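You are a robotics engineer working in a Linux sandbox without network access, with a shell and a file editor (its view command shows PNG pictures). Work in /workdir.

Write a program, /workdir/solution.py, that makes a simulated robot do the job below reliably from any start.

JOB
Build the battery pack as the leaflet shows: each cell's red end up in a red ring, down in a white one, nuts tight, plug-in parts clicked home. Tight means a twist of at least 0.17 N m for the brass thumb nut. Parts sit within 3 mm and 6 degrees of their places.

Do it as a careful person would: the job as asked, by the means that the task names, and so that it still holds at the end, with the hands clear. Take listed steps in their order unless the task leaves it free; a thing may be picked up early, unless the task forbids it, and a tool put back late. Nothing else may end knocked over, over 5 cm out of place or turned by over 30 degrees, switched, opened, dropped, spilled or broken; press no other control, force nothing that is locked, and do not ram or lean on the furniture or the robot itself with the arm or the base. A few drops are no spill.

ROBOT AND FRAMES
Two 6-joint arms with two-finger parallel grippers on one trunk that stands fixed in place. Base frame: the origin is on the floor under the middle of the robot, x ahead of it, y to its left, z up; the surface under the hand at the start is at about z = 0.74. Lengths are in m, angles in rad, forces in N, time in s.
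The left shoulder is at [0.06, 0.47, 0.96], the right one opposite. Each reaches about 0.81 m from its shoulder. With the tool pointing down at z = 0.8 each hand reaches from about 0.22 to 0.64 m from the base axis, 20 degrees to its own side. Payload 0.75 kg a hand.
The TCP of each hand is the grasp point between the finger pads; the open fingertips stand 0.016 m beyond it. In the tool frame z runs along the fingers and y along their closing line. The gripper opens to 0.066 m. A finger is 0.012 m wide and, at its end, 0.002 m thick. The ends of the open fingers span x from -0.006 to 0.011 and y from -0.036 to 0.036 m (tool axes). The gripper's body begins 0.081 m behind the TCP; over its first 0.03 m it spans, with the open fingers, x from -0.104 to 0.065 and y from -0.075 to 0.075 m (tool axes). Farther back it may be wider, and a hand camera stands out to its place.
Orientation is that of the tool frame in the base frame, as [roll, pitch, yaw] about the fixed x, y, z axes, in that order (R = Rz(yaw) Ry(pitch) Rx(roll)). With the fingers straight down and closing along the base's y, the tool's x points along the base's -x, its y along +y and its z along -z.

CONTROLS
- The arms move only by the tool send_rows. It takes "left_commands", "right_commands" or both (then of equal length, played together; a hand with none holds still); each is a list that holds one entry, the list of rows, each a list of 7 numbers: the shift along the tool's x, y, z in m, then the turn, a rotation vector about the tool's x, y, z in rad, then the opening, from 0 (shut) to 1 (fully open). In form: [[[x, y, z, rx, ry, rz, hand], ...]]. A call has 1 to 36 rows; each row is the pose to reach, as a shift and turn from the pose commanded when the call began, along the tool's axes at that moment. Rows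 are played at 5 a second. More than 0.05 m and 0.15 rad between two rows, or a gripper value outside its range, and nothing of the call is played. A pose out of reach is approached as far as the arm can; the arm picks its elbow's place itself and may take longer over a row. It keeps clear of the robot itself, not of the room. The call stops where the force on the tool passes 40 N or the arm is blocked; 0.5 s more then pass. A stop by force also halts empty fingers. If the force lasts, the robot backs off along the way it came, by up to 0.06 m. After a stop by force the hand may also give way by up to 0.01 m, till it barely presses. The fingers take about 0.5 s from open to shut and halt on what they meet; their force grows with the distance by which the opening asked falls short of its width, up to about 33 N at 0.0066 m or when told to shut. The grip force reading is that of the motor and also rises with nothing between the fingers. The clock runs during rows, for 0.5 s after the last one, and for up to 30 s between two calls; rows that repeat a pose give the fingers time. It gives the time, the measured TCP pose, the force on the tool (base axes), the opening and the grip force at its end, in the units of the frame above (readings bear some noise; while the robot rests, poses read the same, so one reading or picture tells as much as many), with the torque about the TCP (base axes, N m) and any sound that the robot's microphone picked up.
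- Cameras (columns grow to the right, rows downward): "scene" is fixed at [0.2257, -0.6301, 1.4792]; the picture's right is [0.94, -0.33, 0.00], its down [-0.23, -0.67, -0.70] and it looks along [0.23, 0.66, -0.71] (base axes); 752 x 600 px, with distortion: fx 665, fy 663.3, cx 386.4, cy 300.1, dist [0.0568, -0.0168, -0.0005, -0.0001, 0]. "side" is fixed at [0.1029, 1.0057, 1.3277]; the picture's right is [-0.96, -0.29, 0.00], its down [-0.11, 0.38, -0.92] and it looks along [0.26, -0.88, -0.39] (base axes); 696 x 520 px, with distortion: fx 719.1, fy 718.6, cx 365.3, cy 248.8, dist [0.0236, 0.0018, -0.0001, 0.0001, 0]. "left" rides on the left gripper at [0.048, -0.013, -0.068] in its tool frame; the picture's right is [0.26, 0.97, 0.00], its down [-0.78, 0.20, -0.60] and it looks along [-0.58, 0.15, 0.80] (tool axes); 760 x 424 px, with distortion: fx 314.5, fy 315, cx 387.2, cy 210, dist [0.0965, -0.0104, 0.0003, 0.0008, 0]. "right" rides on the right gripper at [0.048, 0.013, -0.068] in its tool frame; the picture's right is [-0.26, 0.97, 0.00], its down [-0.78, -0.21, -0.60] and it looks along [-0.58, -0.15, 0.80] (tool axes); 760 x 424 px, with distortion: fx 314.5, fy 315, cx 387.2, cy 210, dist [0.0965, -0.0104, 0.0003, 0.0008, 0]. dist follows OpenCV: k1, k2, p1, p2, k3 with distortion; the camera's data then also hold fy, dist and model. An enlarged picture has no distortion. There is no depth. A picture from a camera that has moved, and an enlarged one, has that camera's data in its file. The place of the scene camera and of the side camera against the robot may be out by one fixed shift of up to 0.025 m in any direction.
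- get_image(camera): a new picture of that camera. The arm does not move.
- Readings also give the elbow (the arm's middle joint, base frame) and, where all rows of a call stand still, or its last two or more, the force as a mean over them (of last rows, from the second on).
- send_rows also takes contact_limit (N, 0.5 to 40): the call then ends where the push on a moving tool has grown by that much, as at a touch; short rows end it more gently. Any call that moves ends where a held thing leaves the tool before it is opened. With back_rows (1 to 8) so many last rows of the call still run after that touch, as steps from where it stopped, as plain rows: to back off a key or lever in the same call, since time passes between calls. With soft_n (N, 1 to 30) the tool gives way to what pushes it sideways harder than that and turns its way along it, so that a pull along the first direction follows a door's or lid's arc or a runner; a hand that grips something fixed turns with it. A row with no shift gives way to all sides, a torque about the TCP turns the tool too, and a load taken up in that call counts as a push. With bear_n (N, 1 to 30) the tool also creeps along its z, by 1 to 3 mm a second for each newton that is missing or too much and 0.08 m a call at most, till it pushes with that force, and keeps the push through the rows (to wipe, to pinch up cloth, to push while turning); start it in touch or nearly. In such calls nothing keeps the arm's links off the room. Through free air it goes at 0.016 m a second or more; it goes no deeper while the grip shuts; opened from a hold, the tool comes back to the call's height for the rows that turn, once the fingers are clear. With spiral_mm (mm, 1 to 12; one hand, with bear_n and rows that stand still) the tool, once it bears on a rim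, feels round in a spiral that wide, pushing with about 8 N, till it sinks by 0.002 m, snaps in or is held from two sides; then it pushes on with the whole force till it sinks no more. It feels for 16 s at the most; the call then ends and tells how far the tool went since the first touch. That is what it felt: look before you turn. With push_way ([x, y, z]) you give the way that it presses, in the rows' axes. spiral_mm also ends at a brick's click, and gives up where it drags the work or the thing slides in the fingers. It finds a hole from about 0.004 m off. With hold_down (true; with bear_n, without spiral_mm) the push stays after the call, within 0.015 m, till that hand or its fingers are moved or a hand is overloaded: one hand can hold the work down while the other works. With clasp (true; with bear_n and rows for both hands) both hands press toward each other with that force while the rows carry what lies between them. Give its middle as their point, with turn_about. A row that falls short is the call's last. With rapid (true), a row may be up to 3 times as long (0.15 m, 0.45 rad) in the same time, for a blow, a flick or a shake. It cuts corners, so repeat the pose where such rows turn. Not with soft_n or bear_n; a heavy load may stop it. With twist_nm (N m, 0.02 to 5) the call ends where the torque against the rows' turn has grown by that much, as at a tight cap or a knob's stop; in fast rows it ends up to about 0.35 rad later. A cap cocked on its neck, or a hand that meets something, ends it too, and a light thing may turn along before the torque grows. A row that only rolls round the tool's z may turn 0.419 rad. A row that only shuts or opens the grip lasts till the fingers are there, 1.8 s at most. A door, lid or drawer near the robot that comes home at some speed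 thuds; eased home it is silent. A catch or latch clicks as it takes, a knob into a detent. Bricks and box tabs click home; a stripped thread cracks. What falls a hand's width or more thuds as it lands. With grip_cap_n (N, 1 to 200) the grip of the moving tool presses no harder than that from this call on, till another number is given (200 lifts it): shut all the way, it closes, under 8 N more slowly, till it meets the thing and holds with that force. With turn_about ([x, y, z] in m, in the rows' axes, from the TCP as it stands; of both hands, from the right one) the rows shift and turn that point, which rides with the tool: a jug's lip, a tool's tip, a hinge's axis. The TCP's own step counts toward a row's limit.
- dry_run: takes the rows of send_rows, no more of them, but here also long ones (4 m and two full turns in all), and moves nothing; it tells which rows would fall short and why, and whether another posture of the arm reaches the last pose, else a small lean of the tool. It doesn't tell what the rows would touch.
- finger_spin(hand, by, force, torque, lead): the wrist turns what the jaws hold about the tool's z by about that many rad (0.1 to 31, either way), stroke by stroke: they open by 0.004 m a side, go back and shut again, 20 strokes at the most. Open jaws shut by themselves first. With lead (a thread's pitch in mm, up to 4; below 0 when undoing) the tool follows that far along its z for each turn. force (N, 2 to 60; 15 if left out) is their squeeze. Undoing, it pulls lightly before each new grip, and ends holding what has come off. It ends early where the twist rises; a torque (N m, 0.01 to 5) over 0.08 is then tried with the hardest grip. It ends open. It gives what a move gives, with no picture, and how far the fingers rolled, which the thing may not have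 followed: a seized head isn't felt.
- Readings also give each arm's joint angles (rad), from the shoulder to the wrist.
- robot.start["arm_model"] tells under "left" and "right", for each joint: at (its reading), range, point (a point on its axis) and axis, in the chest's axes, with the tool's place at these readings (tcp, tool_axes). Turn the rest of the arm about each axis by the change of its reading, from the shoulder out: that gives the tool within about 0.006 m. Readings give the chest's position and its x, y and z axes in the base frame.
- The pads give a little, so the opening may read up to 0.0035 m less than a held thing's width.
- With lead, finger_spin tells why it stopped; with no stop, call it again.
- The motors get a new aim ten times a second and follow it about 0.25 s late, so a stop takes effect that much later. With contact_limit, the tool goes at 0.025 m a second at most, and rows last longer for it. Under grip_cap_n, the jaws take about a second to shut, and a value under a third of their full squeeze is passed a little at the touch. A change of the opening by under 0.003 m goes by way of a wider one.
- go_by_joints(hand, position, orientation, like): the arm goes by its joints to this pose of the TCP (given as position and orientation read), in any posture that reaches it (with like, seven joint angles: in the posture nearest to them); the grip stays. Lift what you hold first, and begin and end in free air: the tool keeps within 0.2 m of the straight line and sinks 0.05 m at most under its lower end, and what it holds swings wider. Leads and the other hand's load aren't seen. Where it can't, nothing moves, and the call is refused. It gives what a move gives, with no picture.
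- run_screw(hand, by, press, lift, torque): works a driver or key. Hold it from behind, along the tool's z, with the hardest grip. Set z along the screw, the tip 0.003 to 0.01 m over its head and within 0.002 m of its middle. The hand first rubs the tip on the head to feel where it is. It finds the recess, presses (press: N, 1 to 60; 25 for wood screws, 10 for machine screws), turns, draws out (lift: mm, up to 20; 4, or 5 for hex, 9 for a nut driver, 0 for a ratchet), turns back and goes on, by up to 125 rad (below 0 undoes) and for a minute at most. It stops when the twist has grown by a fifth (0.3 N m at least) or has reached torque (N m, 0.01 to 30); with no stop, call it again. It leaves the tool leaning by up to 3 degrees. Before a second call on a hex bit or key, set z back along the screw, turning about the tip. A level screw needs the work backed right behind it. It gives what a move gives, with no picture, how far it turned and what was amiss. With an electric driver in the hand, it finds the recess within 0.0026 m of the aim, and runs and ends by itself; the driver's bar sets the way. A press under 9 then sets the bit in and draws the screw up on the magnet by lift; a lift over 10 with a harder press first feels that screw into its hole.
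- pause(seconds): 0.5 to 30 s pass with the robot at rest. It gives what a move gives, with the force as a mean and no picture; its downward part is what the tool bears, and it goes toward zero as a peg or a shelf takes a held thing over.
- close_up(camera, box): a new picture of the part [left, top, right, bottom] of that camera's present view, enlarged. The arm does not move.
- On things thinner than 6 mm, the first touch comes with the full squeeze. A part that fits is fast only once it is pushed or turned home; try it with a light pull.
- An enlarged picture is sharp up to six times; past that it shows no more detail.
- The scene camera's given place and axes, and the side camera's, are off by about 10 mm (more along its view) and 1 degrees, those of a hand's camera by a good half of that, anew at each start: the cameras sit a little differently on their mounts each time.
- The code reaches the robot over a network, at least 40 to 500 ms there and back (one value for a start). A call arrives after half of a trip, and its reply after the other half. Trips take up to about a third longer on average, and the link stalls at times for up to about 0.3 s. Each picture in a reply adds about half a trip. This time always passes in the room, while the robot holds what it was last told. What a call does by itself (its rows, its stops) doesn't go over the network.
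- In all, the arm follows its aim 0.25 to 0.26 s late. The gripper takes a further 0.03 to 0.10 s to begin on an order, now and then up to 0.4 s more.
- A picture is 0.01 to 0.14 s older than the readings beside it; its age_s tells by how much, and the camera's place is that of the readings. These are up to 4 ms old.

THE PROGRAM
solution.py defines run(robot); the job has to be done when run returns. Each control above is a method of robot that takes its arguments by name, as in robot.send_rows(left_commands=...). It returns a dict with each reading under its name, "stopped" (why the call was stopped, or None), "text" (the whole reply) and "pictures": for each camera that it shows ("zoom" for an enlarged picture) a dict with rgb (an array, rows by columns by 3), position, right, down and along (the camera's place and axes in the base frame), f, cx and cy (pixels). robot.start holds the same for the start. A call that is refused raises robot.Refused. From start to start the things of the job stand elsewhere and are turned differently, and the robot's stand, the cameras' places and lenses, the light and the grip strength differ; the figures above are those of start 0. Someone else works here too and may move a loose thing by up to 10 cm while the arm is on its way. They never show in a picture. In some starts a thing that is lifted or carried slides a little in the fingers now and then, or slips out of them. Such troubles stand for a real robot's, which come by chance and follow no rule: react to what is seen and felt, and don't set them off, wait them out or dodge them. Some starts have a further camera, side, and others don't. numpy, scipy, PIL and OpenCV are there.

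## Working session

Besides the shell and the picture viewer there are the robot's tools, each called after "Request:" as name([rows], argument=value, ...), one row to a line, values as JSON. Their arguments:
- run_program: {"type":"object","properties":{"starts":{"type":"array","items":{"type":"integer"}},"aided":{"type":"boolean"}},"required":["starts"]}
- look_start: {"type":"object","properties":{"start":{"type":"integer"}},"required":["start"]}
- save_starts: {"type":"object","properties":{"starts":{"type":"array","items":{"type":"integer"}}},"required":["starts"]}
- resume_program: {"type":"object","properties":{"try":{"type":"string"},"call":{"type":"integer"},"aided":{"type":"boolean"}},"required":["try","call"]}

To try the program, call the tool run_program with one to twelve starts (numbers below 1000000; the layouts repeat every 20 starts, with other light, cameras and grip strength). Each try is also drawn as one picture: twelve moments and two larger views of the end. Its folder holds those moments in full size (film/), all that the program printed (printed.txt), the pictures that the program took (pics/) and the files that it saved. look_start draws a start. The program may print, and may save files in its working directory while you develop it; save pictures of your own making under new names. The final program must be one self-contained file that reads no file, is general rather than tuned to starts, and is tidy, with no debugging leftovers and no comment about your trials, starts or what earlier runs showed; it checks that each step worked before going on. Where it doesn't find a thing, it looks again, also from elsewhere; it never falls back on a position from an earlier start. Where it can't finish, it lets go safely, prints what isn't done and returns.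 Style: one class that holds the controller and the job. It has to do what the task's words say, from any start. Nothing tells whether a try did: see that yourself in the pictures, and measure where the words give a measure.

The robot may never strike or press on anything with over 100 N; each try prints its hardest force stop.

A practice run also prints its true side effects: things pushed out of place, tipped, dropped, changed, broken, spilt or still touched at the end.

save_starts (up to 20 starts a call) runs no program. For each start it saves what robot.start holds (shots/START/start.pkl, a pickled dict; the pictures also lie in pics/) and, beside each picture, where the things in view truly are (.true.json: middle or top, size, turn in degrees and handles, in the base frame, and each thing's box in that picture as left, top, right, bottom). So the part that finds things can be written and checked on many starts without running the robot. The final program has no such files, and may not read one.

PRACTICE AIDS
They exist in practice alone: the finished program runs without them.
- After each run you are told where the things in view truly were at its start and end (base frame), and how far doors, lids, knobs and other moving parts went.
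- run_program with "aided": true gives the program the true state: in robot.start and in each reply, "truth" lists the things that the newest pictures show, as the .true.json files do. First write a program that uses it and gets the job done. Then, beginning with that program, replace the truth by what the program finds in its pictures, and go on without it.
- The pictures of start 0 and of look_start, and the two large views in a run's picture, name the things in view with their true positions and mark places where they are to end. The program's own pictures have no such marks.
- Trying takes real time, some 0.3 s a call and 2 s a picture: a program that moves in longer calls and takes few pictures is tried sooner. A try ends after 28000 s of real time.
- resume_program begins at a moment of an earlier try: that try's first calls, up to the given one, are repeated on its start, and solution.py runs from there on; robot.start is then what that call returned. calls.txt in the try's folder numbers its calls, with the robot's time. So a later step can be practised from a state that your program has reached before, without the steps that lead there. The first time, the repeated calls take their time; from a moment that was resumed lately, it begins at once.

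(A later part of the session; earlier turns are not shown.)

```bash
cd /workdir; grep -n "SEAT nut" -A400 runs/038_start41/log.txt | grep -v " pack v\| base v\| step \|fit v" | cut -c1-260 | head -150
```

```text
629:590 t1146 SEAT nut [-72.   0.  98.] 1.0
630-590 t1146 hold nut left 0.04 24.0 33.0 135.0 [0.  0.  9.5]
636-598 t1166 gripped nut 22.7
638-602 t1175 grip [ 3.4 -0.   1.4] [-31.1  -0.2 -48.1]
644-605 t1179 grip [ 3.4 -0.1  1.4] [-31.1  -0.2 -48.1]
649-607 t1182 entry
653-610 t1185 grip [3.  0.  1.8] [-31.    0.  -48.2]
656-610 t1185 nut pressed [-0.2  0.8  6.5]
657-613 t1194 CHECKPOINT seat12 time 1194.4 real 1464 cpu 102
658:613 t1194 SEAT nut [72.  0. 98.] 1.0
659-613 t1194 hold nut left -0.15 24.0 36.0 270.0 [0.  0.  9.5]
665-620 t1215 gripped nut 22.4
667-624 t1225 grip [4.3 0.1 2.4] [-32.7  -0.4 -47. ]
673-631 t1237 hold nut right 0.7 24.0 18.0 330.0 [0.  0.  9.5]
678-638 t1257 gripped nut 22.7
680-641 t1264 grip [ 2.6 -0.   6.2] [-17.4   0.1 -54.6]
687-645 t1270 grip [ 2.5 -0.   6.4] [-17.   -0.1 -54.7]
693-648 t1276 entry
697-651 t1279 grip [ 2.4 -0.1  6.3] [-16.1   0.5 -55. ]
700-651 t1279 nut pressed [0.2 0.4 6.1]
701-654 t1290 CHECKPOINT seat13 time 1289.5 real 1635 cpu 124
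702-654 t1290 tighten left 0.12 33.0 3.55
712-662 t1314 REGRIP height 5.63 miss [ 0.6 -0.5  1.5] holder [505.1 -48.3] -85.72 sag [  0.8 -21.6 -14.    5.    3.2  -1.7]
713-664 t1320 STROKE [ -0.6  -1.8  -0.2   0.2  -0.1 -90.2] [-11.2, 6.6, 0.6] [0.06, -0.24, 0.05] 33.4 {} None
717-667 t1326 REGRIP height 5.44 miss [ 1.1 -0.8 -0.7] holder [505.  -48.1] -85.48 sag [  0.3 -20.7 -15.    5.3   4.1   0.2]
718-669 t1331 STROKE [ -0.4  -1.3  -0.4   0.1   0.1 -90.5] [-11.5, 8.0, 0.3] [0.12, -0.22, 0.1] 32.8 {} None
722-672 t1337 REGRIP height 5.23 miss [0.6 0.7 0.8] holder [504.8 -47.9] -85.31 sag [ -0.1 -21.9 -10.    7.8   0.7  -1.7]
723-674 t1343 STROKE [ -0.   -0.5  -0.2   0.1  -0.1 -90.3] [-11.1, 7.3, 0.6] [0.03, -0.27, 0.12] 33.5 {} None
727-677 t1348 REGRIP height 5.03 miss [-0.1  0.1  0.4] holder [504.9 -47.9] -85.2 sag [  0.1 -20.4 -12.3   7.7   2.1  -1. ]
728-679 t1354 STROKE [  0.   -1.   -0.    0.3   0.1 -90.4] [-10.2, 7.6, 0.4] [-0.14, -0.16, 0.11] 32.8 {} None
732-682 t1359 REGRIP height 4.67 miss [-0.7 -0.3  0.3] holder [504.9 -47.8] -85.13 sag [ -0.  -19.1 -14.2   8.4   3.   -0.5]
733-684 t1365 STROKE [  0.1  -1.3  -0.5   0.2  -0.  -90.6] [-14.1, 8.6, 1.6] [0.02, -0.25, 0.07] 33.2 {} None
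737-687 t1370 REGRIP height 4.5 miss [-0.5 -0.4 -0.8] holder [505.2 -48. ] -85.15 sag [ -0.1 -20.2 -13.1   8.3   2.2   0.8]
738-689 t1376 STROKE [ -0.3  -1.2  -0.2   0.3  -0.  -90.5] [-12.9, 8.8, 1.1] [0.07, -0.3, 0.07] 32.9 {} None
742-692 t1381 REGRIP height 4.28 miss [ 0.1 -0.1 -0.3] holder [505.1 -47.9] -85.09 sag [ -0.3 -20.3 -12.6   9.1   0.8   1.4]
743-694 t1387 STROKE [ -0.4  -1.2  -0.5   0.3   0.  -90.7] [-13.6, 9.3, 1.2] [-0.19, -0.21, 0.16] 33.2 {} None
747-697 t1392 REGRIP height 3.97 miss [-0.1 -0.2  0.1] holder [505. -48.] -85.07 sag [ -0.2 -19.2 -14.6   8.2   1.9   2.3]
748-699 t1398 STROKE [ -0.   -1.5  -0.4   0.2  -0.2 -90.9] [-11.8, 8.6, 1.1] [0.03, -0.29, 0.1] 32.7 {} None
752-702 t1403 REGRIP height 3.78 miss [-0.5  0.6 -0.1] holder [505.1 -48.1] -85.11 sag [  0.1 -21.1 -10.6   8.8  -0.6   0.2]
753-704 t1409 STROKE [ -0.3  -0.8  -0.2   0.1  -0.1 -90.6] [-11.9, 8.2, 2.2] [0.01, -0.25, 0.08] 32.9 {} None
757-707 t1414 REGRIP height 3.52 miss [0.3 0.2 0.2] holder [505. -48.] -85.13 sag [ -0.4 -20.1 -11.4   9.6   0.8  -1.2]
758-709 t1420 STROKE [  0.1  -0.7  -0.3   0.3   0.1 -90.9] [-7.0, 5.6, 1.4] [-0.1, -0.08, 0.03] 32.6 {} None
762-712 t1426 REGRIP height 3.15 miss [-1.3  0.4  0.1] holder [505.3 -48.9] -85.39 sag [  0.2 -21.  -10.5   9.6   0.1  -0.1]
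763-714 t1432 STROKE [ -0.5  -0.9  -0.    0.4  -0.1 -90.3] [-11.8, 8.1, 1.7] [-0.17, -0.26, 0.1] 33.0 {} None
767-717 t1437 REGRIP height 2.9 miss [-0.5 -0.6 -0.7] holder [505.2 -48.9] -85.44 sag [ -0.1 -18.9 -15.6   8.4   3.8   0.8]
768-719 t1443 STROKE [ -0.8  -1.3  -0.2   0.4  -0.  -90.2] [-11.1, 6.6, 0.2] [-0.17, -0.19, 0.1] 33.3 {} None
772-722 t1448 REGRIP height 2.8 miss [ 0.4 -0.8 -0.7] holder [505.2 -48.4] -85.22 sag [ -0.3 -19.3 -14.9   9.    3.1   0.9]
773-724 t1454 STROKE [ -0.8  -1.1  -0.4   0.3   0.1 -90.9] [-13.7, 8.5, 1.4] [-0.03, -0.32, 0.12] 32.6 {} None
777-727 t1459 REGRIP height 2.49 miss [ 0.6 -0.3 -0.5] holder [504.9 -47.9] -84.94 sag [ -0.3 -18.  -18.1   6.1   5.1   4.3]
778-729 t1466 STROKE [ -0.6  -0.7  -0.4   0.5   0.1 -91.2] [-10.5, 7.1, 0.7] [0.15, -0.16, -0.07] 33.5 {} None
782-732 t1471 REGRIP height 2.2 miss [-0.6  0.2 -0.1] holder [505.  -47.7] -84.89 sag [ -0.5 -17.6 -18.7   6.9   5.9   3. ]
783-734 t1477 STROKE [  0.1  -1.1  -0.3   0.5  -0.  -90.7] [-10.8, 8.4, 0.2] [0.02, -0.29, 0.09] 33.0 {} None
787-737 t1482 REGRIP height 1.92 miss [-0.2  0.3  0.3] holder [505.1 -47.7] -84.88 sag [ -0.6 -17.6 -18.5   7.6   6.2   1.2]
788-739 t1489 STROKE [ -0.   -1.6  -0.3   0.3  -0.1 -90.5] [-11.3, 7.8, 0.3] [0.03, -0.31, 0.1] 32.7 {} None
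792-742 t1494 REGRIP height 1.68 miss [ 0.6 -0.7  0.1] holder [505.3 -47.7] -84.86 sag [ -0.7 -18.  -17.2   7.9   5.    1.3]
793-744 t1500 STROKE [ -0.   -1.2  -0.5   0.4  -0.  -90.8] [-11.6, 9.0, 1.8] [-0.06, -0.33, 0.11] 33.4 {} None
797-747 t1505 REGRIP height 1.37 miss [-0.2  0.4  0. ] holder [505.4 -47.7] -84.77 sag [ -0.8 -17.6 -18.3   7.8   6.5   0.7]
798-749 t1511 STROKE [ -0.3  -1.5   0.2   0.2  -0.3 -90.9] [-9.5, 7.2, 0.9] [0.03, -0.25, 0.1] 33.7 {} None
802-752 t1516 REGRIP height 1.2 miss [-0.4  0.1 -0.3] holder [505.4 -47.7] -84.81 sag [ -0.4 -19.3 -15.    7.8   3.5  -0.4]
803-754 t1522 STROKE [  0.1  -1.2  -0.2   0.1  -0.2 -90.5] [-10.8, 7.4, 0.8] [0.07, -0.27, 0.12] 32.9 {} None
807-757 t1528 REGRIP height 0.89 miss [-0.4 -0.3  0.3] holder [505.5 -48.5] -85.01 sag [ -0.6 -17.4 -18.5   7.4   6.5  -0. ]
808-759 t1534 STROKE [ -0.3  -1.3  -0.2   0.4  -0.1 -91.3] [-11.7, 9.0, 1.0] [0.01, -0.34, 0.11] 33.4 {'twist_nm': 0.26} None
812-762 t1539 REGRIP height 0.77 miss [-0.4 -0.3 -0.6] holder [505.4 -48.3] -84.99 sag [ -0.8 -17.6 -19.1   6.5   7.1   1.4]
813-764 t1545 STROKE [ -0.1  -0.9  -0.3   0.4  -0.  -91.3] [-12.0, 8.7, 0.9] [-0.03, -0.37, 0.12] 33.3 {'twist_nm': 0.26} None
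817-767 t1550 REGRIP height 0.42 miss [0.4 0.2 0.5] holder [505.5 -47.8] -84.85 sag [ -0.8 -19.  -15.7   7.    4.2   0.2]
818-769 t1557 STROKE [  0.1  -1.1  -0.5   0.1  -0.2 -90.6] [-12.2, 8.2, 0.6] [-0.25, -0.18, 0.13] 33.1 {'twist_nm': 0.26} None
822-772 t1562 REGRIP height 0.11 miss [0.3 0.2 0.5] holder [505.6 -48. ] -84.85 sag [ -0.4 -21.4  -9.9   6.6  -0.4  -0.9]
823-774 t1569 STROKE [ -0.3  -0.9  -0.4   0.1  -0.1 -90.2] [-11.8, 6.9, 0.8] [0.01, -0.27, 0.08] 33.1 {'twist_nm': 0.26} None
827-777 t1574 REGRIP height 0.02 miss [-0.2  0.2 -0. ] holder [505.6 -48.1] -84.83 sag [ -0.3 -22.5  -7.2   7.3  -2.8  -0.5]
828-779 t1580 STROKE [ -0.1  -1.3  -0.4   0.3  -0.1 -90.2] [-10.6, 7.1, 0.4] [-0.11, -0.25, 0.09] 33.2 {'twist_nm': 0.26} None
832-782 t1585 REGRIP height -0.02 miss [-0.7  0.4 -0. ] holder [505.7 -48.7] -84.86 sag [ -0.3 -23.2  -6.2   7.8  -2.8  -0.1]
833-784 t1592 STROKE [ -0.3  -0.8   0.1   0.2  -0.1 -90.8] [-12.5, 8.2, 1.6] [-0.21, -0.28, 0.14] 33.6 {'twist_nm': 0.26} None
837-787 t1597 REGRIP height -0.05 miss [-0.1  0.2  0. ] holder [506.  -48.3] -84.65 sag [ -0.4 -21.3  -9.4   7.7   0.2   0. ]
838-789 t1603 STROKE [ -0.1  -1.5  -0.4   0.2  -0.3 -90.7] [-10.1, 6.3, -0.1] [0.02, -0.24, 0.12] 32.9 {'twist_nm': 0.26} None
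842-792 t1608 REGRIP height -0.3 miss [-0.1 -0.1  0. ] holder [506.2 -48.7] -84.34 sag [ -0.6 -20.7 -10.1   8.3   1.1  -0.2]
843-794 t1615 STROKE [ -0.5  -1.   -0.5   0.2  -0.1 -90.8] [-12.2, 6.9, 1.0] [-0.12, -0.35, 0.07] 32.7 {'twist_nm': 0.22} None
847-797 t1620 REGRIP height -0.4 miss [-0.1 -0.2 -0.4] holder [506.3 -48.6] -83.93 sag [ -0.6 -21.   -9.9   7.7   0.7   0.2]
848-799 t1626 STROKE [ -0.4  -0.4  -0.1   0.3  -0.1 -90.5] [-12.2, 8.9, 2.4] [0.05, -0.27, 0.1] 32.8 {'twist_nm': 0.22} None
852-802 t1631 REGRIP height -0.49 miss [-0.4  0.3 -0.1] holder [506.7 -48.2] -83.45 sag [ -0.9 -20.3 -11.2   8.7   2.3  -0.8]
853-804 t1638 STROKE [ -0.1  -0.7  -0.4   0.3   0.  -90.6] [-12.6, 9.5, 1.0] [-0.26, -0.24, 0.15] 32.9 {'twist_nm': 0.2} None
857-807 t1643 REGRIP height -0.59 miss [-0.2 -0.7 -0.5] holder [506.7 -48.3] -83.03 sag [ -1.5 -17.9 -16.    9.1   5.9  -1.1]
858-809 t1650 STROKE [ -0.3  -0.5  -0.4   0.1   0.5 -90.5] [-6.3, 5.0, 1.9] [0.16, -0.16, 0.13] 33.0 {'twist_nm': 0.2} None
862-812 t1655 REGRIP height -0.62 miss [-0.7  1.3  0.4] holder [507.1 -47.3] -82.62 sag [ -1.1 -18.1 -15.1   9.5   5.3  -1.5]
863-814 t1661 REPLY send_rows stopped in row 9 (left hand): the torque grew by the amount asked; the commanded pose is now the measured one | ['stops so far: 1, the hardest at 40 N', 'stopped in row 9 (left hand): the torque grew by the amount asked; the comma
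864-814 t1661 STROKE [  0.9  -0.5  -0.4  -0.2   0.2 -51.3] [2.1, -0.6, 2.7] [0.03, 0.35, -0.06] 32.4 {'twist_nm': 0.175} stopped in row 9 (left hand): the torque grew by the amount asked; the commanded pose is now the measured one
865-816 t1665 tighten left -0.01 33.0 -7.62
875-824 t1685 REGRIP height -0.73 miss [4.2 2.8 3.1] holder [506.7 -47.3] -83.31 sag [  0.9 -22.5 -11.3  -2.6  -5.7   0.9]
879-827 t1694 REGRIP height -0.89 miss [3.8 1.4 1.6] holder [506.7 -47.2] -82.85 sag [  0.6 -21.4  -9.2  -2.4  -3.8   1.5]
883-830 t1703 REGRIP height -0.95 miss [0.7 0.7 1. ] holder [506.8 -47.1] -82.52 sag [  0.7 -20.3  -8.9  -2.   -3.2   1.2]
884-832 t1709 REPLY send_rows stopped in row 8 (left hand): the torque grew by the amount asked; the commanded pose is now the measured one | ['stops so far: 1, the hardest at 40 N', 'stopped in row 8 (left hand): the torque grew by the amount asked; the comma
885-832 t1709 STROKE [  0.9   0.1  -0.4  -0.7   0.1 -42.3] [-0.1, -0.1, 3.2] [0.15, 0.22, -0.09] 32.6 {'twist_nm': 0.2} stopped in row 8 (left hand): the torque grew by the amount asked; the commanded pose is now the measured one
886-834 t1713 TIGHT True
887-834 t1713 CHECKPOINT tight0 time 1712.9 real 2749 cpu 164
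888-834 t1713 tighten right 0.67 9.0 82.48
897-842 t1733 REGRIP height 1.63 miss [3.9 0.6 6.5] holder [506.1 -46.5] -84.98 sag [  2.1 -25.   -9.9   4.3   5.4  -4.1]
901-845 t1742 REGRIP height 1.96 miss [ 3.5 -0.   4. ] holder [506.4 -46.2] -85.23 sag [  1.1 -22.8  -7.1   3.5   3.7  -4.6]
905-848 t1752 REGRIP height 2.18 miss [1.5 0.1 2.1] holder [506.1 -46.2] -85.23 sag [  1.2 -20.9  -7.4   2.8   4.2  -5.1]
909-851 t1761 REGRIP height 2.03 miss [ 1.2 -0.2  1.2] holder [506.  -46.1] -85.22 sag [  1.2 -20.7  -5.4   1.8   2.5  -2.7]
910-853 t1768 STROKE [ -0.1  -0.7  -0.2  -0.3  -0.5 -88.8] [-8.2, -9.0, -1.1] [0.28, -0.08, 0.26] 33.0 {} None
914-856 t1773 REGRIP height 2.17 miss [1.6 2.4 0.5] holder [504.  -46.3] -86.34 sag [  1.5 -22.4  -0.7   1.1  -1.6  -1.8]
918-859 t1782 REGRIP height 1.98 miss [ 0.2 -0.8 -0.2] holder [504.5 -46.6] -86.68 sag [  1.6 -21.   -3.1   0.8  -0.5  -1.1]
919-861 t1789 STROKE [  2.5  -0.3  -0.2  -0.2  -0.4 -89.3] [-2.1, -2.5, 1.8] [0.04, 0.13, 0.18] 33.0 {} None
923-864 t1794 REGRIP height 2.73 miss [ 0.5  1.6 -0.2] holder [503.  -48.5] -87.07 sag [  1.5 -20.2  -4.5   0.2   0.3  -0.9]
924-866 t1801 STROKE [  2.2   0.4  -0.5  -0.4  -0.4 -89.1] [-11.0, -9.4, 0.6] [0.23, -0.05, 0.25] 33.3 {} None
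928-869 t1806 REGRIP height 2.59 miss [ 0.7 -0.  -0.2] holder [503.4 -49.2] -87.34 sag [  1.4 -19.9  -4.6   0.3   0.   -1.8]
929-871 t1813 STROKE [  3.6  -0.4  -0.6  -0.4  -0.6 -88.8] [-10.4, -8.6, 0.2] [0.29, -0.22, 0.31] 32.9 {} None
933-874 t1818 REGRIP height 1.12 miss [ 0.6 -0.9 -0.3] holder [503.8 -45.9] -87.41 sag [  0.8 -20.4  -3.7   0.8  -0.6  -2.9]
934-876 t1825 STROKE [  3.1  -1.2  -0.7  -0.6  -0.5 -88.8] [-7.1, -7.0, 1.6] [0.3, -0.03, 0.29] 33.0 {} None
938-879 t1830 REGRIP height 4.33 miss [ 1.2  3.3 -0.5] holder [503.1 -48.8] -87.97 sag [  1.1 -21.8  -1.4   0.2  -1.2  -3.3]
942-882 t1839 REGRIP height 2.16 miss [ 0.4 -0.4 -0.6] holder [502.5 -45.6] -88.23 sag [  0.9 -21.1  -2.7   0.4  -0.7  -4.3]
943-884 t1846 STROKE [  4.3  -0.7  -0.6  -0.6  -0.6 -88.6] [-10.3, -10.4, 0.1] [0.24, -0.08, 0.23] 32.7 {} None
947-887 t1851 REGRIP height 1.45 miss [ 0.3 -0.4 -0.4] holder [502.9 -45.7] -88.33 sag [  0.5 -20.8  -3.7   1.    0.4  -4.9]
948-889 t1858 STROKE [  4.7  -1.5  -0.6  -0.5  -0.7 -88.9] [-10.2, -10.0, 0.3] [0.38, -0.06, 0.23] 33.4 {} None
952-892 t1864 REGRIP height 1.61 miss [ 1.   0.1 -0.4] holder [502.9 -45.6] -88.41 sag [  0.7 -22.2  -1.    0.4  -1.9  -2.7]
953-894 t1871 STROKE [  3.7  -0.6  -0.8  -0.6  -0.6 -88.6] [2.3, 1.3, 6.7] [-0.12, 0.23, 0.2] 32.9 {} None
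957-897 t1876 REGRIP height 4.91 miss [ 0.3  0.2 -0.4] holder [504. -48.] -88.49 sag [  1.4 -23.9   2.1  -0.7  -4.3  -1.5]
958-899 t1883 STROKE [  3.3  -0.8  -0.5  -0.2  -0.7 -88.7] [-9.1, -9.3, -0.1] [0.1, -0.04, 0.28] 32.7 {} None
962-902 t1888 REGRIP height 3.11 miss [ 0.8 -0.2 -0.6] holder [503.1 -49. ] -88.25 sag [  1.3 -23.2   1.1  -0.6  -4.1  -2.4]
963-904 t1895 STROKE [  2.4   0.   -0.6  -0.3  -0.4 -88.9] [-9.2, -9.2, 0.8] [0.26, -0.11, 0.18] 32.7 {} None
967-907 t1900 REGRIP height 1.16 miss [-0.   0.3  0.1] holder [503.4 -45.7] -88.24 sag [  1.5 -24.1   3.    0.2  -5.8  -3.4]
968-909 t1906 STROKE [  4.1  -0.8  -0.8  -0.5  -0.4 -88.7] [-10.6, -10.1, -0.8] [0.18, -0.12, 0.26] 33.2 {} None
972-912 t1912 REGRIP height 1.5 miss [ 0.6 -0.3 -0.2] holder [503.2 -45.4] -88.23 sag [  1.3 -23.9   2.5  -0.7  -5.   -2.9]
973-914 t1918 STROKE [  3.2  -0.8  -0.5  -0.3  -0.5 -88.4] [-7.2, -7.4, -0.1] [0.13, -0.03, 0.26] 33.3 {} None
977-917 t1923 REGRIP height 1.37 miss [ 0.7 -0.8 -0.1] holder [503.3 -45.4] -88.24 sag [  1.2 -23.8   2.3  -1.4  -4.7  -1.7]
978-919 t1930 STROKE [  4.   -0.7  -0.5  -0.3  -0.5 -88.9] [-9.8, -10.3, 0.6] [0.34, -0.06, 0.23] 33.0 {} None
982-922 t1935 REGRIP height 1.46 miss [ 0.3 -0.8 -0. ] holder [503.5 -45.3] -88.18 sag [  1.1 -22.7   0.4  -1.9  -3.4  -3.1]
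983-924 t1942 STROKE [  4.3  -1.4  -0.6  -0.4  -0.6 -88.9] [-11.0, -10.5, -0.2] [0.35, -0.06, 0.28] 32.5 {} None
987-927 t1947 REGRIP height 4.67 miss [ 0.2  1.3 -1. ] holder [503.6 -48.2] -88.28 sag [  1.4 -23.    0.6  -1.2  -4.1  -3. ]
988-929 t1954 STROKE [  3.4   0.2  -0.4  -0.3  -0.8 -88.5] [-9.9, -9.0, 0.4] [0.28, 0.0, 0.29] 33.7 {} None
992-932 t1959 REGRIP height 1.69 miss [ 0.3  0.4 -0. ] holder [503.  -45.3] -88.62 sag [  1.5 -20.8  -3.   -0.4  -0.   -1. ]
993-934 t1966 STROKE [  3.3  -0.2  -1.   -0.5  -0.3 -88.8] [-11.1, -10.2, 0.7] [0.3, -0.11, 0.24] 32.7 {} None
997-937 t1972 REGRIP height 1.6 miss [ 0.8 -0.9 -0.5] holder [503.5 -45.6] -88.9 sag [  1.4 -21.   -2.6  -1.   -1.3  -1.9]
998-939 t1979 STROKE [  3.6  -0.9  -0.7  -0.5  -0.5 -89.1] [-10.9, -10.6, -0.2] [0.23, -0.12, 0.18] 32.9 {} None
1002-942 t1984 REGRIP height 1.47 miss [-0.4 -0.2 -0.2] holder [503.3 -45.3] -88.7 sag [  1.7 -21.   -3.2  -1.8  -1.2  -2.2]
1003-944 t1991 STROKE [  4.4  -1.2  -0.8  -0.5  -0.5 -88.9] [-10.3, -9.9, 0.5] [0.29, -0.09, 0.22] 32.8 {} None
1007-947 t1996 REGRIP height 1.2 miss [ 1.1  0.2 -1.1] holder [503.5 -45.4] -88.62 sag [  1.4 -21.5  -2.1  -1.5  -1.   -3.4]
1008-949 t2002 STROKE [  3.7  -0.7  -0.8  -0.5  -0.6 -88.6] [-9.5, -10.2, -0.1] [0.06, -0.07, 0.27] 33.2 {} None
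1012-952 t2008 REGRIP height 1.54 miss [ 0.  -0.1 -0.5] holder [503.8 -45.2] -88.74 sag [  1.1 -21.8  -2.   -1.   -1.2  -4.7]
1013-954 t2014 STROKE [  4.   -1.1  -1.   -0.5  -0.5 -88.2] [-10.1, -9.6, 0.0] [0.24, -0.07, 0.27] 32.9 {} None
1017-957 t2019 REGRIP height 1.42 miss [-0.2 -0.2  0.1] holder [504.1 -45. ] -88.67 sag [  1.6 -21.5  -2.   -1.   -1.8  -3.9]
1018-959 t2026 STROKE [  3.9  -0.9  -0.7  -0.5  -0.5 -88.9] [-9.2, -9.2, 0.2] [0.17, -0.03, 0.26] 32.9 {} None
1022-962 t2031 REGRIP height 1.49 miss [ 0.3  0.5 -1.1] holder [504.2 -44.9] -88.58 sag [  2.  -23.6   1.3  -0.8  -4.4  -3.6]
1023-964 t2038 STROKE [  3.1  -0.4  -0.9  -0.1  -0.6 -88.9] [-9.3, -9.6, 0.3] [0.3, -0.11, 0.24] 32.9 {} None
1027-967 t2043 REGRIP height 1.54 miss [ 1.4 -0.5 -0.7] holder [504.  -44.9] -88.49 sag [  0.9 -24.2   2.7   0.9  -4.7  -3.6]
1028-969 t2050 STROKE [  3.1  -0.6  -1.   -0.3  -0.6 -88.9] [-11.1, -10.3, -0.5] [0.26, -0.21, 0.32] 32.6 {} None
1032-972 t2056 REGRIP height 1.41 miss [-0.1  0.7 -0.6] holder [503.8 -44.8] -88.52 sag [  1.7 -23.6   1.4  -0.1  -3.5  -2.1]
1033-974 t2062 STROKE [  2.8  -0.2  -0.5  -0.6  -0.6 -88.2] [-9.1, -9.2, -0.3] [0.14, -0.13, 0.31] 33.3 {} None
1037-977 t2067 REGRIP height 1.48 miss [ 0.8 -0.2 -0.5] holder [503.7 -44.6] -88.68 sag [  1.3 -24.    2.   -0.1  -4.   -1.3]
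1038-979 t2074 STROKE [  3.5  -0.9  -0.7  -0.3  -0.4 -88.5] [-11.2, -9.5, -0.3] [0.29, -0.09, 0.27] 32.9 {} None
1042-982 t2079 REGRIP height 1.47 miss [ 0.6 -0.8 -0.6] holder [503.9 -44.6] -88.62 sag [  1.1 -24.6   2.5  -0.5  -4.6  -3. ]
```

```bash
cd /workdir; sed -n 676,701p runs/038_start41/log.txt | cut -c1-200; sed -n 888,935p runs/038_start41/log.txt | cut -c1-200; grep -n "40 N\|force" runs/038_start41/log.txt | head -3 | cut -c1-400; cat tools/afterz.py; python3 tools/afterz.py 3 1.0 038_start41:651:nut 038_start41:839:nut 038_start41:842:nut 038_start41:851:nut 038_start41:856:nut 038_start41:879:nut
```

```text
636 t1254   step right 8.54 [ 0.3  0.   5.7  0.1  0.2 -0.4] [0.6, -0.6, 3.1]
637 t1256   step right 5.67 [-0.1 -1.  -0.3 -0.3  0.2 -0.2] [-1.4, -2.3, 4.1]
638 t1257 gripped nut 22.7
641 t1264 fit v0641 nut 0.97 46 [ 0.1  0.3 -1.8 -0.1 -0.  -0. ] [0.1 0.2 0.2 0.5 0.4 1.5]
641 t1264 grip [ 2.6 -0.   6.2] [-17.4   0.1 -54.6]
641 t1264 pack v0641 0.8 242 [-0.1  0.7 -0.2  0.1  0.1 -0.1] [0.1 0.1 0.2 0.1 0.1 0.1]
641 t1264 base v0641 0.85 119 [-0.4  0.1 -0.  -0.  -0.1 -0.1] [0.1 0.2 0.2 0.1 0.1 0.1]
642 t1267   step right 10.0 [-1.5  0.9  2.5 -0.2  0.1  0.4] [-4.6, -4.0, 1.8]
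643 t1268   step right 2.45 [-0.5  1.4  1.4 -0.1 -0.   0.2] [0.0, 1.9, 2.0]
644 t1270   step right 2.0 [-0.8  1.2 -0.5 -0.1 -0.   0.1] [0.4, 1.0, 2.8]
645 t1270 fit v0645 nut 1.0 49 [ 0.1  0.1 -0.1  0.4  0.1 -0. ] [0.1 0.2 0.2 0.5 0.5 1.5]
645 t1270 grip [ 2.5 -0.   6.4] [-17.   -0.1 -54.7]
645 t1270 pack v0645 0.78 230 [-0.3 -0.2  0.2  0.1  0.1  0. ] [0.1 0.1 0.2 0.1 0.1 0.1]
645 t1270 base v0645 0.81 131 [-0.4  0.1 -0.1 -0.  -0.1 -0.1] [0.1 0.2 0.2 0.1 0.1 0.1]
646 t1274   step right 5.89 [ 0.1 -1.4  3.5 -0.   0.7  0.1] [-3.8, -1.5, 2.4]
647 t1275   step right 2.5 [1.  0.9 1.6 0.3 0.3 0.1] [2.4, 0.7, 2.2]
648 t1276   step right 2.0 [ 0.2  0.2 -1.3  0.1  0.3  0.1] [1.4, -0.8, 1.1]
648 t1276 entry
649 t1278   step right 2.5 [0.3 0.2 2.6 0.1 0.3 0.1] [4.2, 2.3, 7.0]
650 t1279   step right 2.5 [ 0.4  0.2  2.7  0.1  0.2 -0.1] [-3.2, -2.6, 8.4]
651 t1279 fit v0651 nut 0.92 47 [-0.  -0.1 -0.   0.8 -0.8 -0. ] [0.1 0.2 0.2 0.5 0.5 1.5]
651 t1279 grip [ 2.4 -0.1  6.3] [-16.1   0.5 -55. ]
651 t1279 pack v0651 0.79 250 [ 0.1  0.3 -0.3  0.4  0.1 -0.1] [0.1 0.1 0.2 0.1 0.1 0.1]
651 t1279 base v0651 0.85 139 [-0.4 -0.3  0.1  0.  -0.1 -0.1] [0.1 0.2 0.2 0.1 0.1 0.1]
651 t1279 nut pressed [0.2 0.4 6.1]
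654 t1290 CHECKPOINT seat13 time 1289.5 real 1635 cpu 124
834 t1713 tighten right 0.67 9.0 82.48
838 t1725 pack v0838 0.92 102 [-3.  -0.5  4.4 -0.1  0.1 -0.9] [0.1 0.1 0.2 0.2 0.2 0.1]
838 t1725 base v0838 0.0 0 [0. 0. 0. 0. 0. 0.] [0.5 0.5 0.3 0.1 0.1 0.3]
838 t1725 fit v0838 nut 0.69 53 [-1.  -0.4 -5.1  0.3 -0.3  0. ] [0.2 0.1 0.2 0.4 0.4 0.5]
839 t1728   step right 16.21 [ 0.3 -3.   6.6 -0.5  0.4 -0.2] [12.7, 10.6, -0.3]
840 t1729   step right 6.0 [-0.7 -0.9  0.3  0.   0.  -0. ] [5.4, 3.6, 1.8]
842 t1733 pack v0842 0.52 132 [-0.8  0.9  3.6 -0.3 -0.2 -1.6] [0.1 0.1 0.2 0.1 0.1 0.1]
842 t1733 base v0842 0.65 67 [-0.4  0.2 -0.3 -0.  -0.  -0.3] [0.2 0.2 0.3 0.1 0.1 0.1]
842 t1733 fit v0842 nut 0.86 73 [ 0.1 -0.9  0.7  0.8 -0.3  0. ] [0.1 0.1 0.2 0.4 0.4 0.5]
842 t1733 REGRIP height 1.63 miss [3.9 0.6 6.5] holder [506.1 -46.5] -84.98 sag [  2.1 -25.   -9.9   4.3   5.4  -4.1]
845 t1742 pack v0845 0.54 135 [-0.1  0.3  3.3 -0.3 -0.1 -0.2] [0.1 0.1 0.2 0.1 0.1 0.1]
845 t1742 base v0845 0.54 58 [ 0.1 -1.1 -0.1 -0.1 -0.  -0. ] [0.2 0.2 0.3 0.1 0.1 0.1]
845 t1742 fit v0845 nut 0.83 68 [-0.3 -0.1  0.3  0.5 -0.4  0. ] [0.1 0.2 0.2 0.4 0.4 0.5]
845 t1742 REGRIP height 1.96 miss [ 3.5 -0.   4. ] holder [506.4 -46.2] -85.23 sag [  1.1 -22.8  -7.1   3.5   3.7  -4.6]
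848 t1752 pack v0848 0.53 135 [-0.2  0.   3.2 -0.3 -0.1 -0. ] [0.1 0.1 0.2 0.1 0.1 0.1]
848 t1752 base v0848 0.64 64 [-0.  -1.1 -0.2 -0.1 -0.  -0.1] [0.2 0.2 0.3 0.1 0.1 0.1]
848 t1752 fit v0848 nut 0.82 65 [-0.2 -0.1  0.2  0.5 -0.4  0. ] [0.1 0.2 0.2 0.4 0.4 0.5]
848 t1752 REGRIP height 2.18 miss [1.5 0.1 2.1] holder [506.1 -46.2] -85.23 sag [  1.2 -20.9  -7.4   2.8   4.2  -5.1]
851 t1761 pack v0851 0.52 132 [-0.1  0.1  3.2 -0.3 -0.1  0. ] [0.1 0.1 0.2 0.1 0.1 0.1]
851 t1761 base v0851 0.53 54 [ 0.1 -1.2 -0.1 -0.1  0.   0. ] [0.2 0.2 0.3 0.1 0.1 0.1]
851 t1761 fit v0851 nut 0.82 66 [-0.3 -0.1 -0.1  0.5 -0.3  0. ] [0.1 0.2 0.2 0.4 0.4 0.5]
851 t1761 REGRIP height 2.03 miss [ 1.2 -0.2  1.2] holder [506.  -46.1] -85.22 sag [  1.2 -20.7  -5.4   1.8   2.5  -2.7]
853 t1768 STROKE [ -0.1  -0.7  -0.2  -0.3  -0.5 -88.8] [-8.2, -9.0, -1.1] [0.28, -0.08, 0.26] 33.0 {} None
856 t1773 pack v0856 0.51 128 [-3.5 -0.3  3.5 -0.2 -0.8 -1.1] [0.1 0.1 0.2 0.1 0.1 0.1]
856 t1773 base v0856 0.61 61 [-0.1 -1.1 -0.4 -0.1 -0.1 -0. ] [0.2 0.2 0.3 0.1 0.1 0.1]
856 t1773 fit v0856 nut 0.82 61 [ 1.  -0.2  0.4  0.4  0.2  0. ] [0.1 0.2 0.2 0.4 0.4 0.5]
856 t1773 REGRIP height 2.17 miss [1.6 2.4 0.5] holder [504.  -46.3] -86.34 sag [  1.5 -22.4  -0.7   1.1  -1.6  -1.8]
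859 t1782 pack v0859 0.54 134 [ 0.1 -0.3  3.6 -1.  -0.5 -0.3] [0.1 0.1 0.1 0.1 0.1 0.1]
859 t1782 base v0859 0.61 61 [ 0.  -0.  -0.4 -0.  -0.1  0.1] [0.1 0.2 0.3 0.1 0.1 0.1]
859 t1782 fit v0859 nut 0.8 62 [ 0.9 -1.3 -0.2  0.8  0.   0. ] [0.1 0.2 0.2 0.4 0.4 0.5]
859 t1782 REGRIP height 1.98 miss [ 0.2 -0.8 -0.2] holder [504.5 -46.6] -86.68 sag [  1.6 -21.   -3.1   0.8  -0.5  -1.1]
861 t1789 STROKE [  2.5  -0.3  -0.2  -0.2  -0.4 -89.3] [-2.1, -2.5, 1.8] [0.04, 0.13, 0.18] 33.0 {} None
864 t1794 pack v0864 0.42 105 [-1.9 -2.   2.7  0.8 -0.8 -0.4] [0.1 0.2 0.2 0.1 0.1 0.1]
864 t1794 base v0864 0.61 56 [-0.1  0.1 -0.1  0.  -0.  -0.1] [0.2 0.2 0.3 0.1 0.1 0.1]
864 t1794 fit v0864 nut 0.78 61 [ 0.7  1.2  1.  -0.4  0.4 -0. ] [0.1 0.2 0.2 0.4 0.4 0.5]
864 t1794 REGRIP height 2.73 miss [ 0.5  1.6 -0.2] holder [503.  -48.5] -87.07 sag [  1.5 -20.2  -4.5   0.2   0.3  -0.9]
866 t1801 STROKE [  2.2   0.4  -0.5  -0.4  -0.4 -89.1] [-11.0, -9.4, 0.6] [0.23, -0.05, 0.25] 33.3 {} None
869 t1806 pack v0869 0.43 105 [ 0.  -0.6  2.7  0.5 -0.7 -0.3] [0.1 0.1 0.2 0.1 0.1 0.1]
869 t1806 base v0869 0.55 52 [ 0.1  0.  -0.   0.  -0.   0.1] [0.2 0.2 0.3 0.1 0.1 0.1]
869 t1806 fit v0869 nut 0.81 65 [ 0.5  1.7  0.1 -0.4  0.3 -0. ] [0.1 0.2 0.2 0.4 0.4 0.5]
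869 t1806 REGRIP height 2.59 miss [ 0.7 -0.  -0.2] holder [503.4 -49.2] -87.34 sag [  1.4 -19.9  -4.6   0.3   0.   -1.8]
871 t1813 STROKE [  3.6  -0.4  -0.6  -0.4  -0.6 -88.8] [-10.4, -8.6, 0.2] [0.29, -0.22, 0.31] 32.9 {} None
874 t1818 pack v0874 0.51 125 [ 0.3  3.2  4.  -1.6 -0.4 -0.1] [0.1 0.1 0.2 0.1 0.1 0.1]
874 t1818 base v0874 0.5 54 [ 0.6 -0.2 -0.1 -0.  -0.   0.5] [0.2 0.2 0.3 0.1 0.1 0.1]
874 t1818 fit v0874 nut 0.86 66 [ 0.2 -1.  -1.2  0.9 -0.3  0. ] [0.1 0.2 0.2 0.4 0.4 0.5]
874 t1818 REGRIP height 1.12 miss [ 0.6 -0.9 -0.3] holder [503.8 -45.9] -87.41 sag [  0.8 -20.4  -3.7   0.8  -0.6  -2.9]
876 t1825 STROKE [  3.1  -1.2  -0.7  -0.6  -0.5 -88.8] [-7.1, -7.0, 1.6] [0.3, -0.03, 0.29] 33.0 {} None
879 t1830 pack v0879 0.42 102 [-1.4 -2.9  0.9  1.  -0.2 -0.6] [0.2 0.2 0.4 0.1 0.1 0.1]
109:103 t204 REPLY send_rows stopped in row 5 (right hand): the force on the tool passed its limit at 40 N (the readings are from after the stop); the commanded pose is now the measured one | ['stops so far: 1, the hardest at 40 N', 'stopped in row 5 (right hand): the force on the tool passed its limit at 40 N (the readings are from after the stop); the commanded pose is now the measured one']
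110:104 t205 REPLY go_by_joints None | ['stops so far: 1, the hardest at 40 N']
863:814 t1661 REPLY send_rows stopped in row 9 (left hand): the torque grew by the amount asked; the commanded pose is now the measured one | ['stops so far: 1, the hardest at 40 N', 'stopped in row 9 (left hand): the torque grew by the amount asked; the commanded pose is now the measured one']
exec(open('/workdir/tools/lib.py').read())
# after.py cols scale run:N[:kind[:index]] ...  overlay after the (re-run) fit
ims=[]
for a in sys.argv[3:]:
    p=a.split(':'); run=p[0] if '_' in p[0] else '032_start'+p[0]
    fs=[f for f in loadfits(run) if f.n==int(p[1]) and (len(p)<3 or f.kind==p[2])]
    f=fs[int(p[3]) if len(p)>3 else -1]; v,b,o=fitcase(f)
    r=align(v,b,o,f.pivot,f.spread,f.doubt)
    print(a,f.why,round(f.result['share'],2),'->',round(r.share,2),round(r.count),steps(r.change,f.pivot)/U6)
    ims.append(label(zoomed(v,shifted(b,r.change),o),a))
mont(ims,int(sys.argv[1]),sc=float(sys.argv[2]))
038_start41:651:nut check_grip 0.92 -> 0.92 47 [-0.04 -0.14 -0.    0.83 -0.75 -0.01]Traceback (most recent call last):
  File "/workdir/tools/afterz.py", line 7, in <module>
    f=fs[int(p[3]) if len(p)>3 else -1]; v,b,o=fitcase(f)
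      ~~^^^^^^^^^^^^^^^^^^^^^^^^^^^^^^^
IndexError: list index out of range
```

View /workdir/v/m.png

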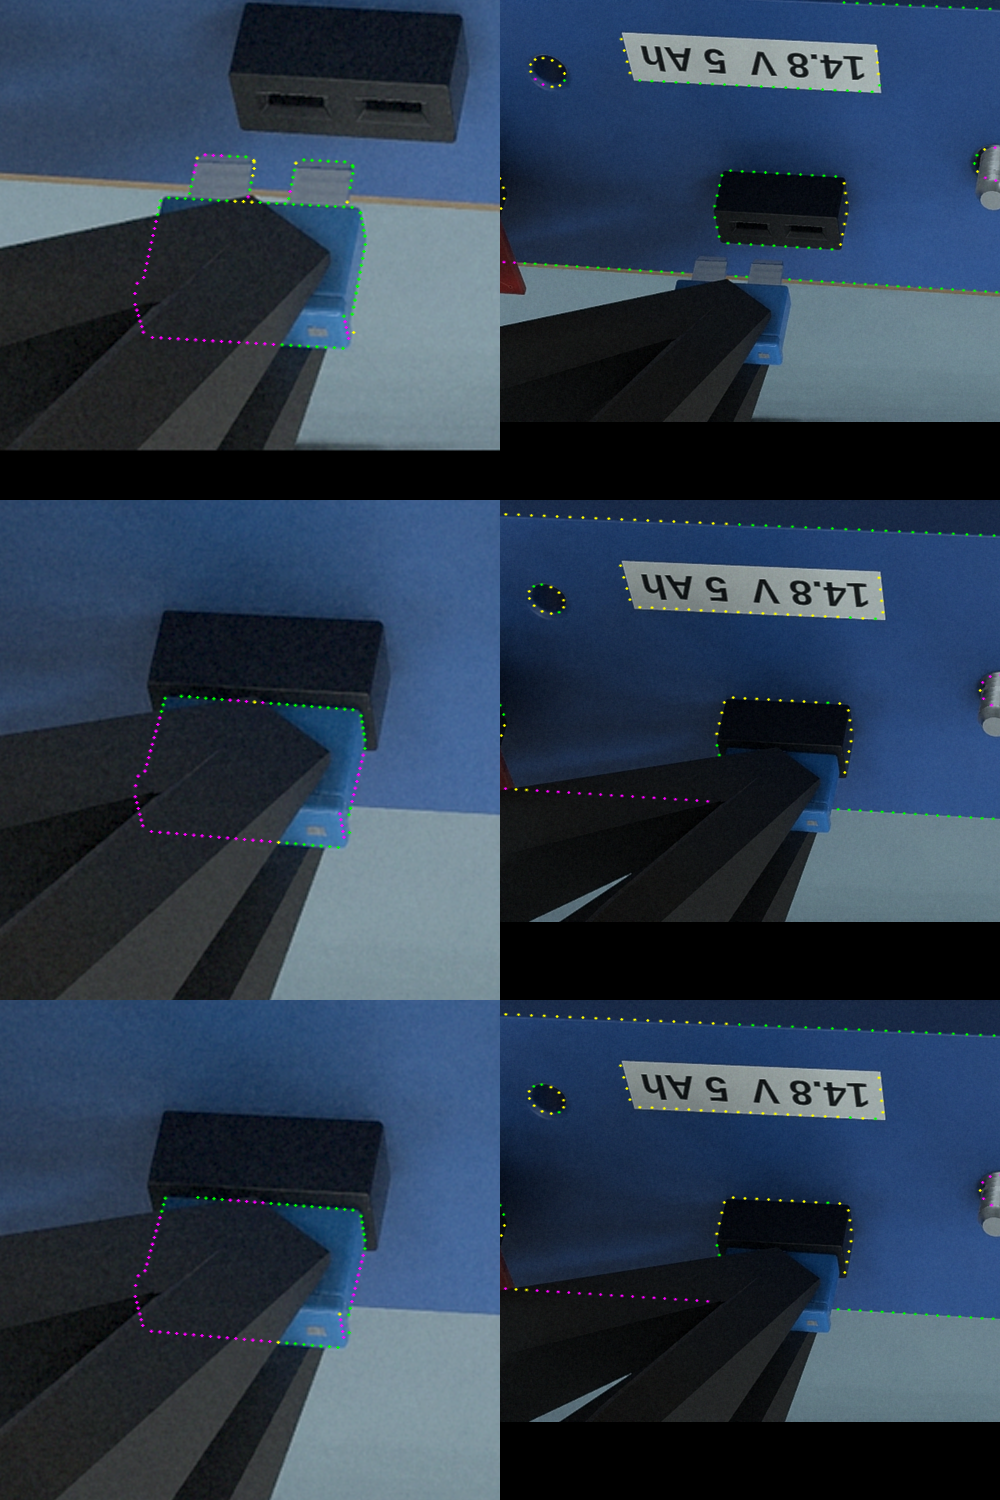

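```bash
cd /workdir; python3 tools/afterz.py 3 1.0 038_start41:651:nut 038_start41:838:nut 038_start41:838:holder 038_start41:842:nut 038_start41:842:holder 038_start41:879:holder  038_start41:1380:holder 038_start41:662:holder 038_start41:830:holder 2>&1 | tail -12; tail -100 runs/038_start41/log.txt | grep "REGRIP" | tail -2
```

```text
038_start41:651:nut check_grip 0.92 -> 0.92 47 [-0.04 -0.14 -0.    0.83 -0.75 -0.01]
038_start41:838:nut sight_nut 0.69 -> 0.69 53 [-0.96 -0.45 -5.1   0.34 -0.33  0.  ]
038_start41:838:holder sight_nut 0.0 -> 0.0 0 [0. 0. 0. 0. 0. 0.]
038_start41:842:nut sight_nut 0.86 -> 0.86 73 [ 0.09 -0.95  0.73  0.85 -0.3   0.01]
038_start41:842:holder sight_nut 0.65 -> 0.65 67 [-0.35  0.18 -0.25 -0.01 -0.01 -0.29]
038_start41:879:holder sight_nut 0.7 -> 0.7 63 [-0.37  0.37 -0.3   0.02  0.01 -0.35]
Traceback (most recent call last):
  File "/workdir/tools/afterz.py", line 7, in <module>
    f=fs[int(p[3]) if len(p)>3 else -1]; v,b,o=fitcase(f)
      ~~^^^^^^^^^^^^^^^^^^^^^^^^^^^^^^^
IndexError: list index out of range
1376 t3039 REGRIP height 3.33 miss [ 0.1  0.4 -0.7] holder [503.3 -48.8] -95.88 sag [  0.1 -18.5  -6.9   0.2  -0.4   1.6]
1381 t3050 REGRIP height 3.01 miss [-0.2  0.3 -0.2] holder [503.2 -48.8] -95.98 sag [  0.2 -16.6 -10.3   0.9   2.7   1.7]
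```

```bash
cd /workdir; python3 tools/afterz.py 3 1.0 038_start41:651:nut 038_start41:838:nut 038_start41:838:holder:0 038_start41:842:nut 038_start41:842:holder:0 038_start41:879:holder:0  038_start41:1381:holder:0 038_start41:662:holder:0 038_start41:830:holder:0 2>&1 | tail -12
```

```text
038_start41:651:nut check_grip 0.92 -> 0.92 47 [-0.04 -0.14 -0.    0.83 -0.75 -0.01]
038_start41:838:nut sight_nut 0.69 -> 0.69 53 [-0.96 -0.45 -5.1   0.34 -0.33  0.  ]
038_start41:838:holder:0 sight_nut 0.92 -> 0.92 102 [-2.97 -0.51  4.41 -0.15  0.06 -0.85]
038_start41:842:nut sight_nut 0.86 -> 0.86 73 [ 0.09 -0.95  0.73  0.85 -0.3   0.01]
038_start41:842:holder:0 sight_nut 0.52 -> 0.52 132 [-0.76  0.85  3.61 -0.29 -0.24 -1.61]
038_start41:879:holder:0 sight_nut 0.42 -> 0.42 102 [-1.4  -2.9   0.9   1.03 -0.17 -0.56]
038_start41:1381:holder:0 sight_nut 0.59 -> 0.59 145 [-0.19  0.04  1.53  0.62  0.05 -0.1 ]
038_start41:662:holder:0 sight_nut 0.85 -> 0.85 113 [ 0.19  0.84 -0.14  0.01 -0.01  0.1 ]
038_start41:830:holder:0 sight_nut 0.62 -> 0.62 85 [-0.36 -0.   -0.64 -0.87 -0.12  0.33]
```

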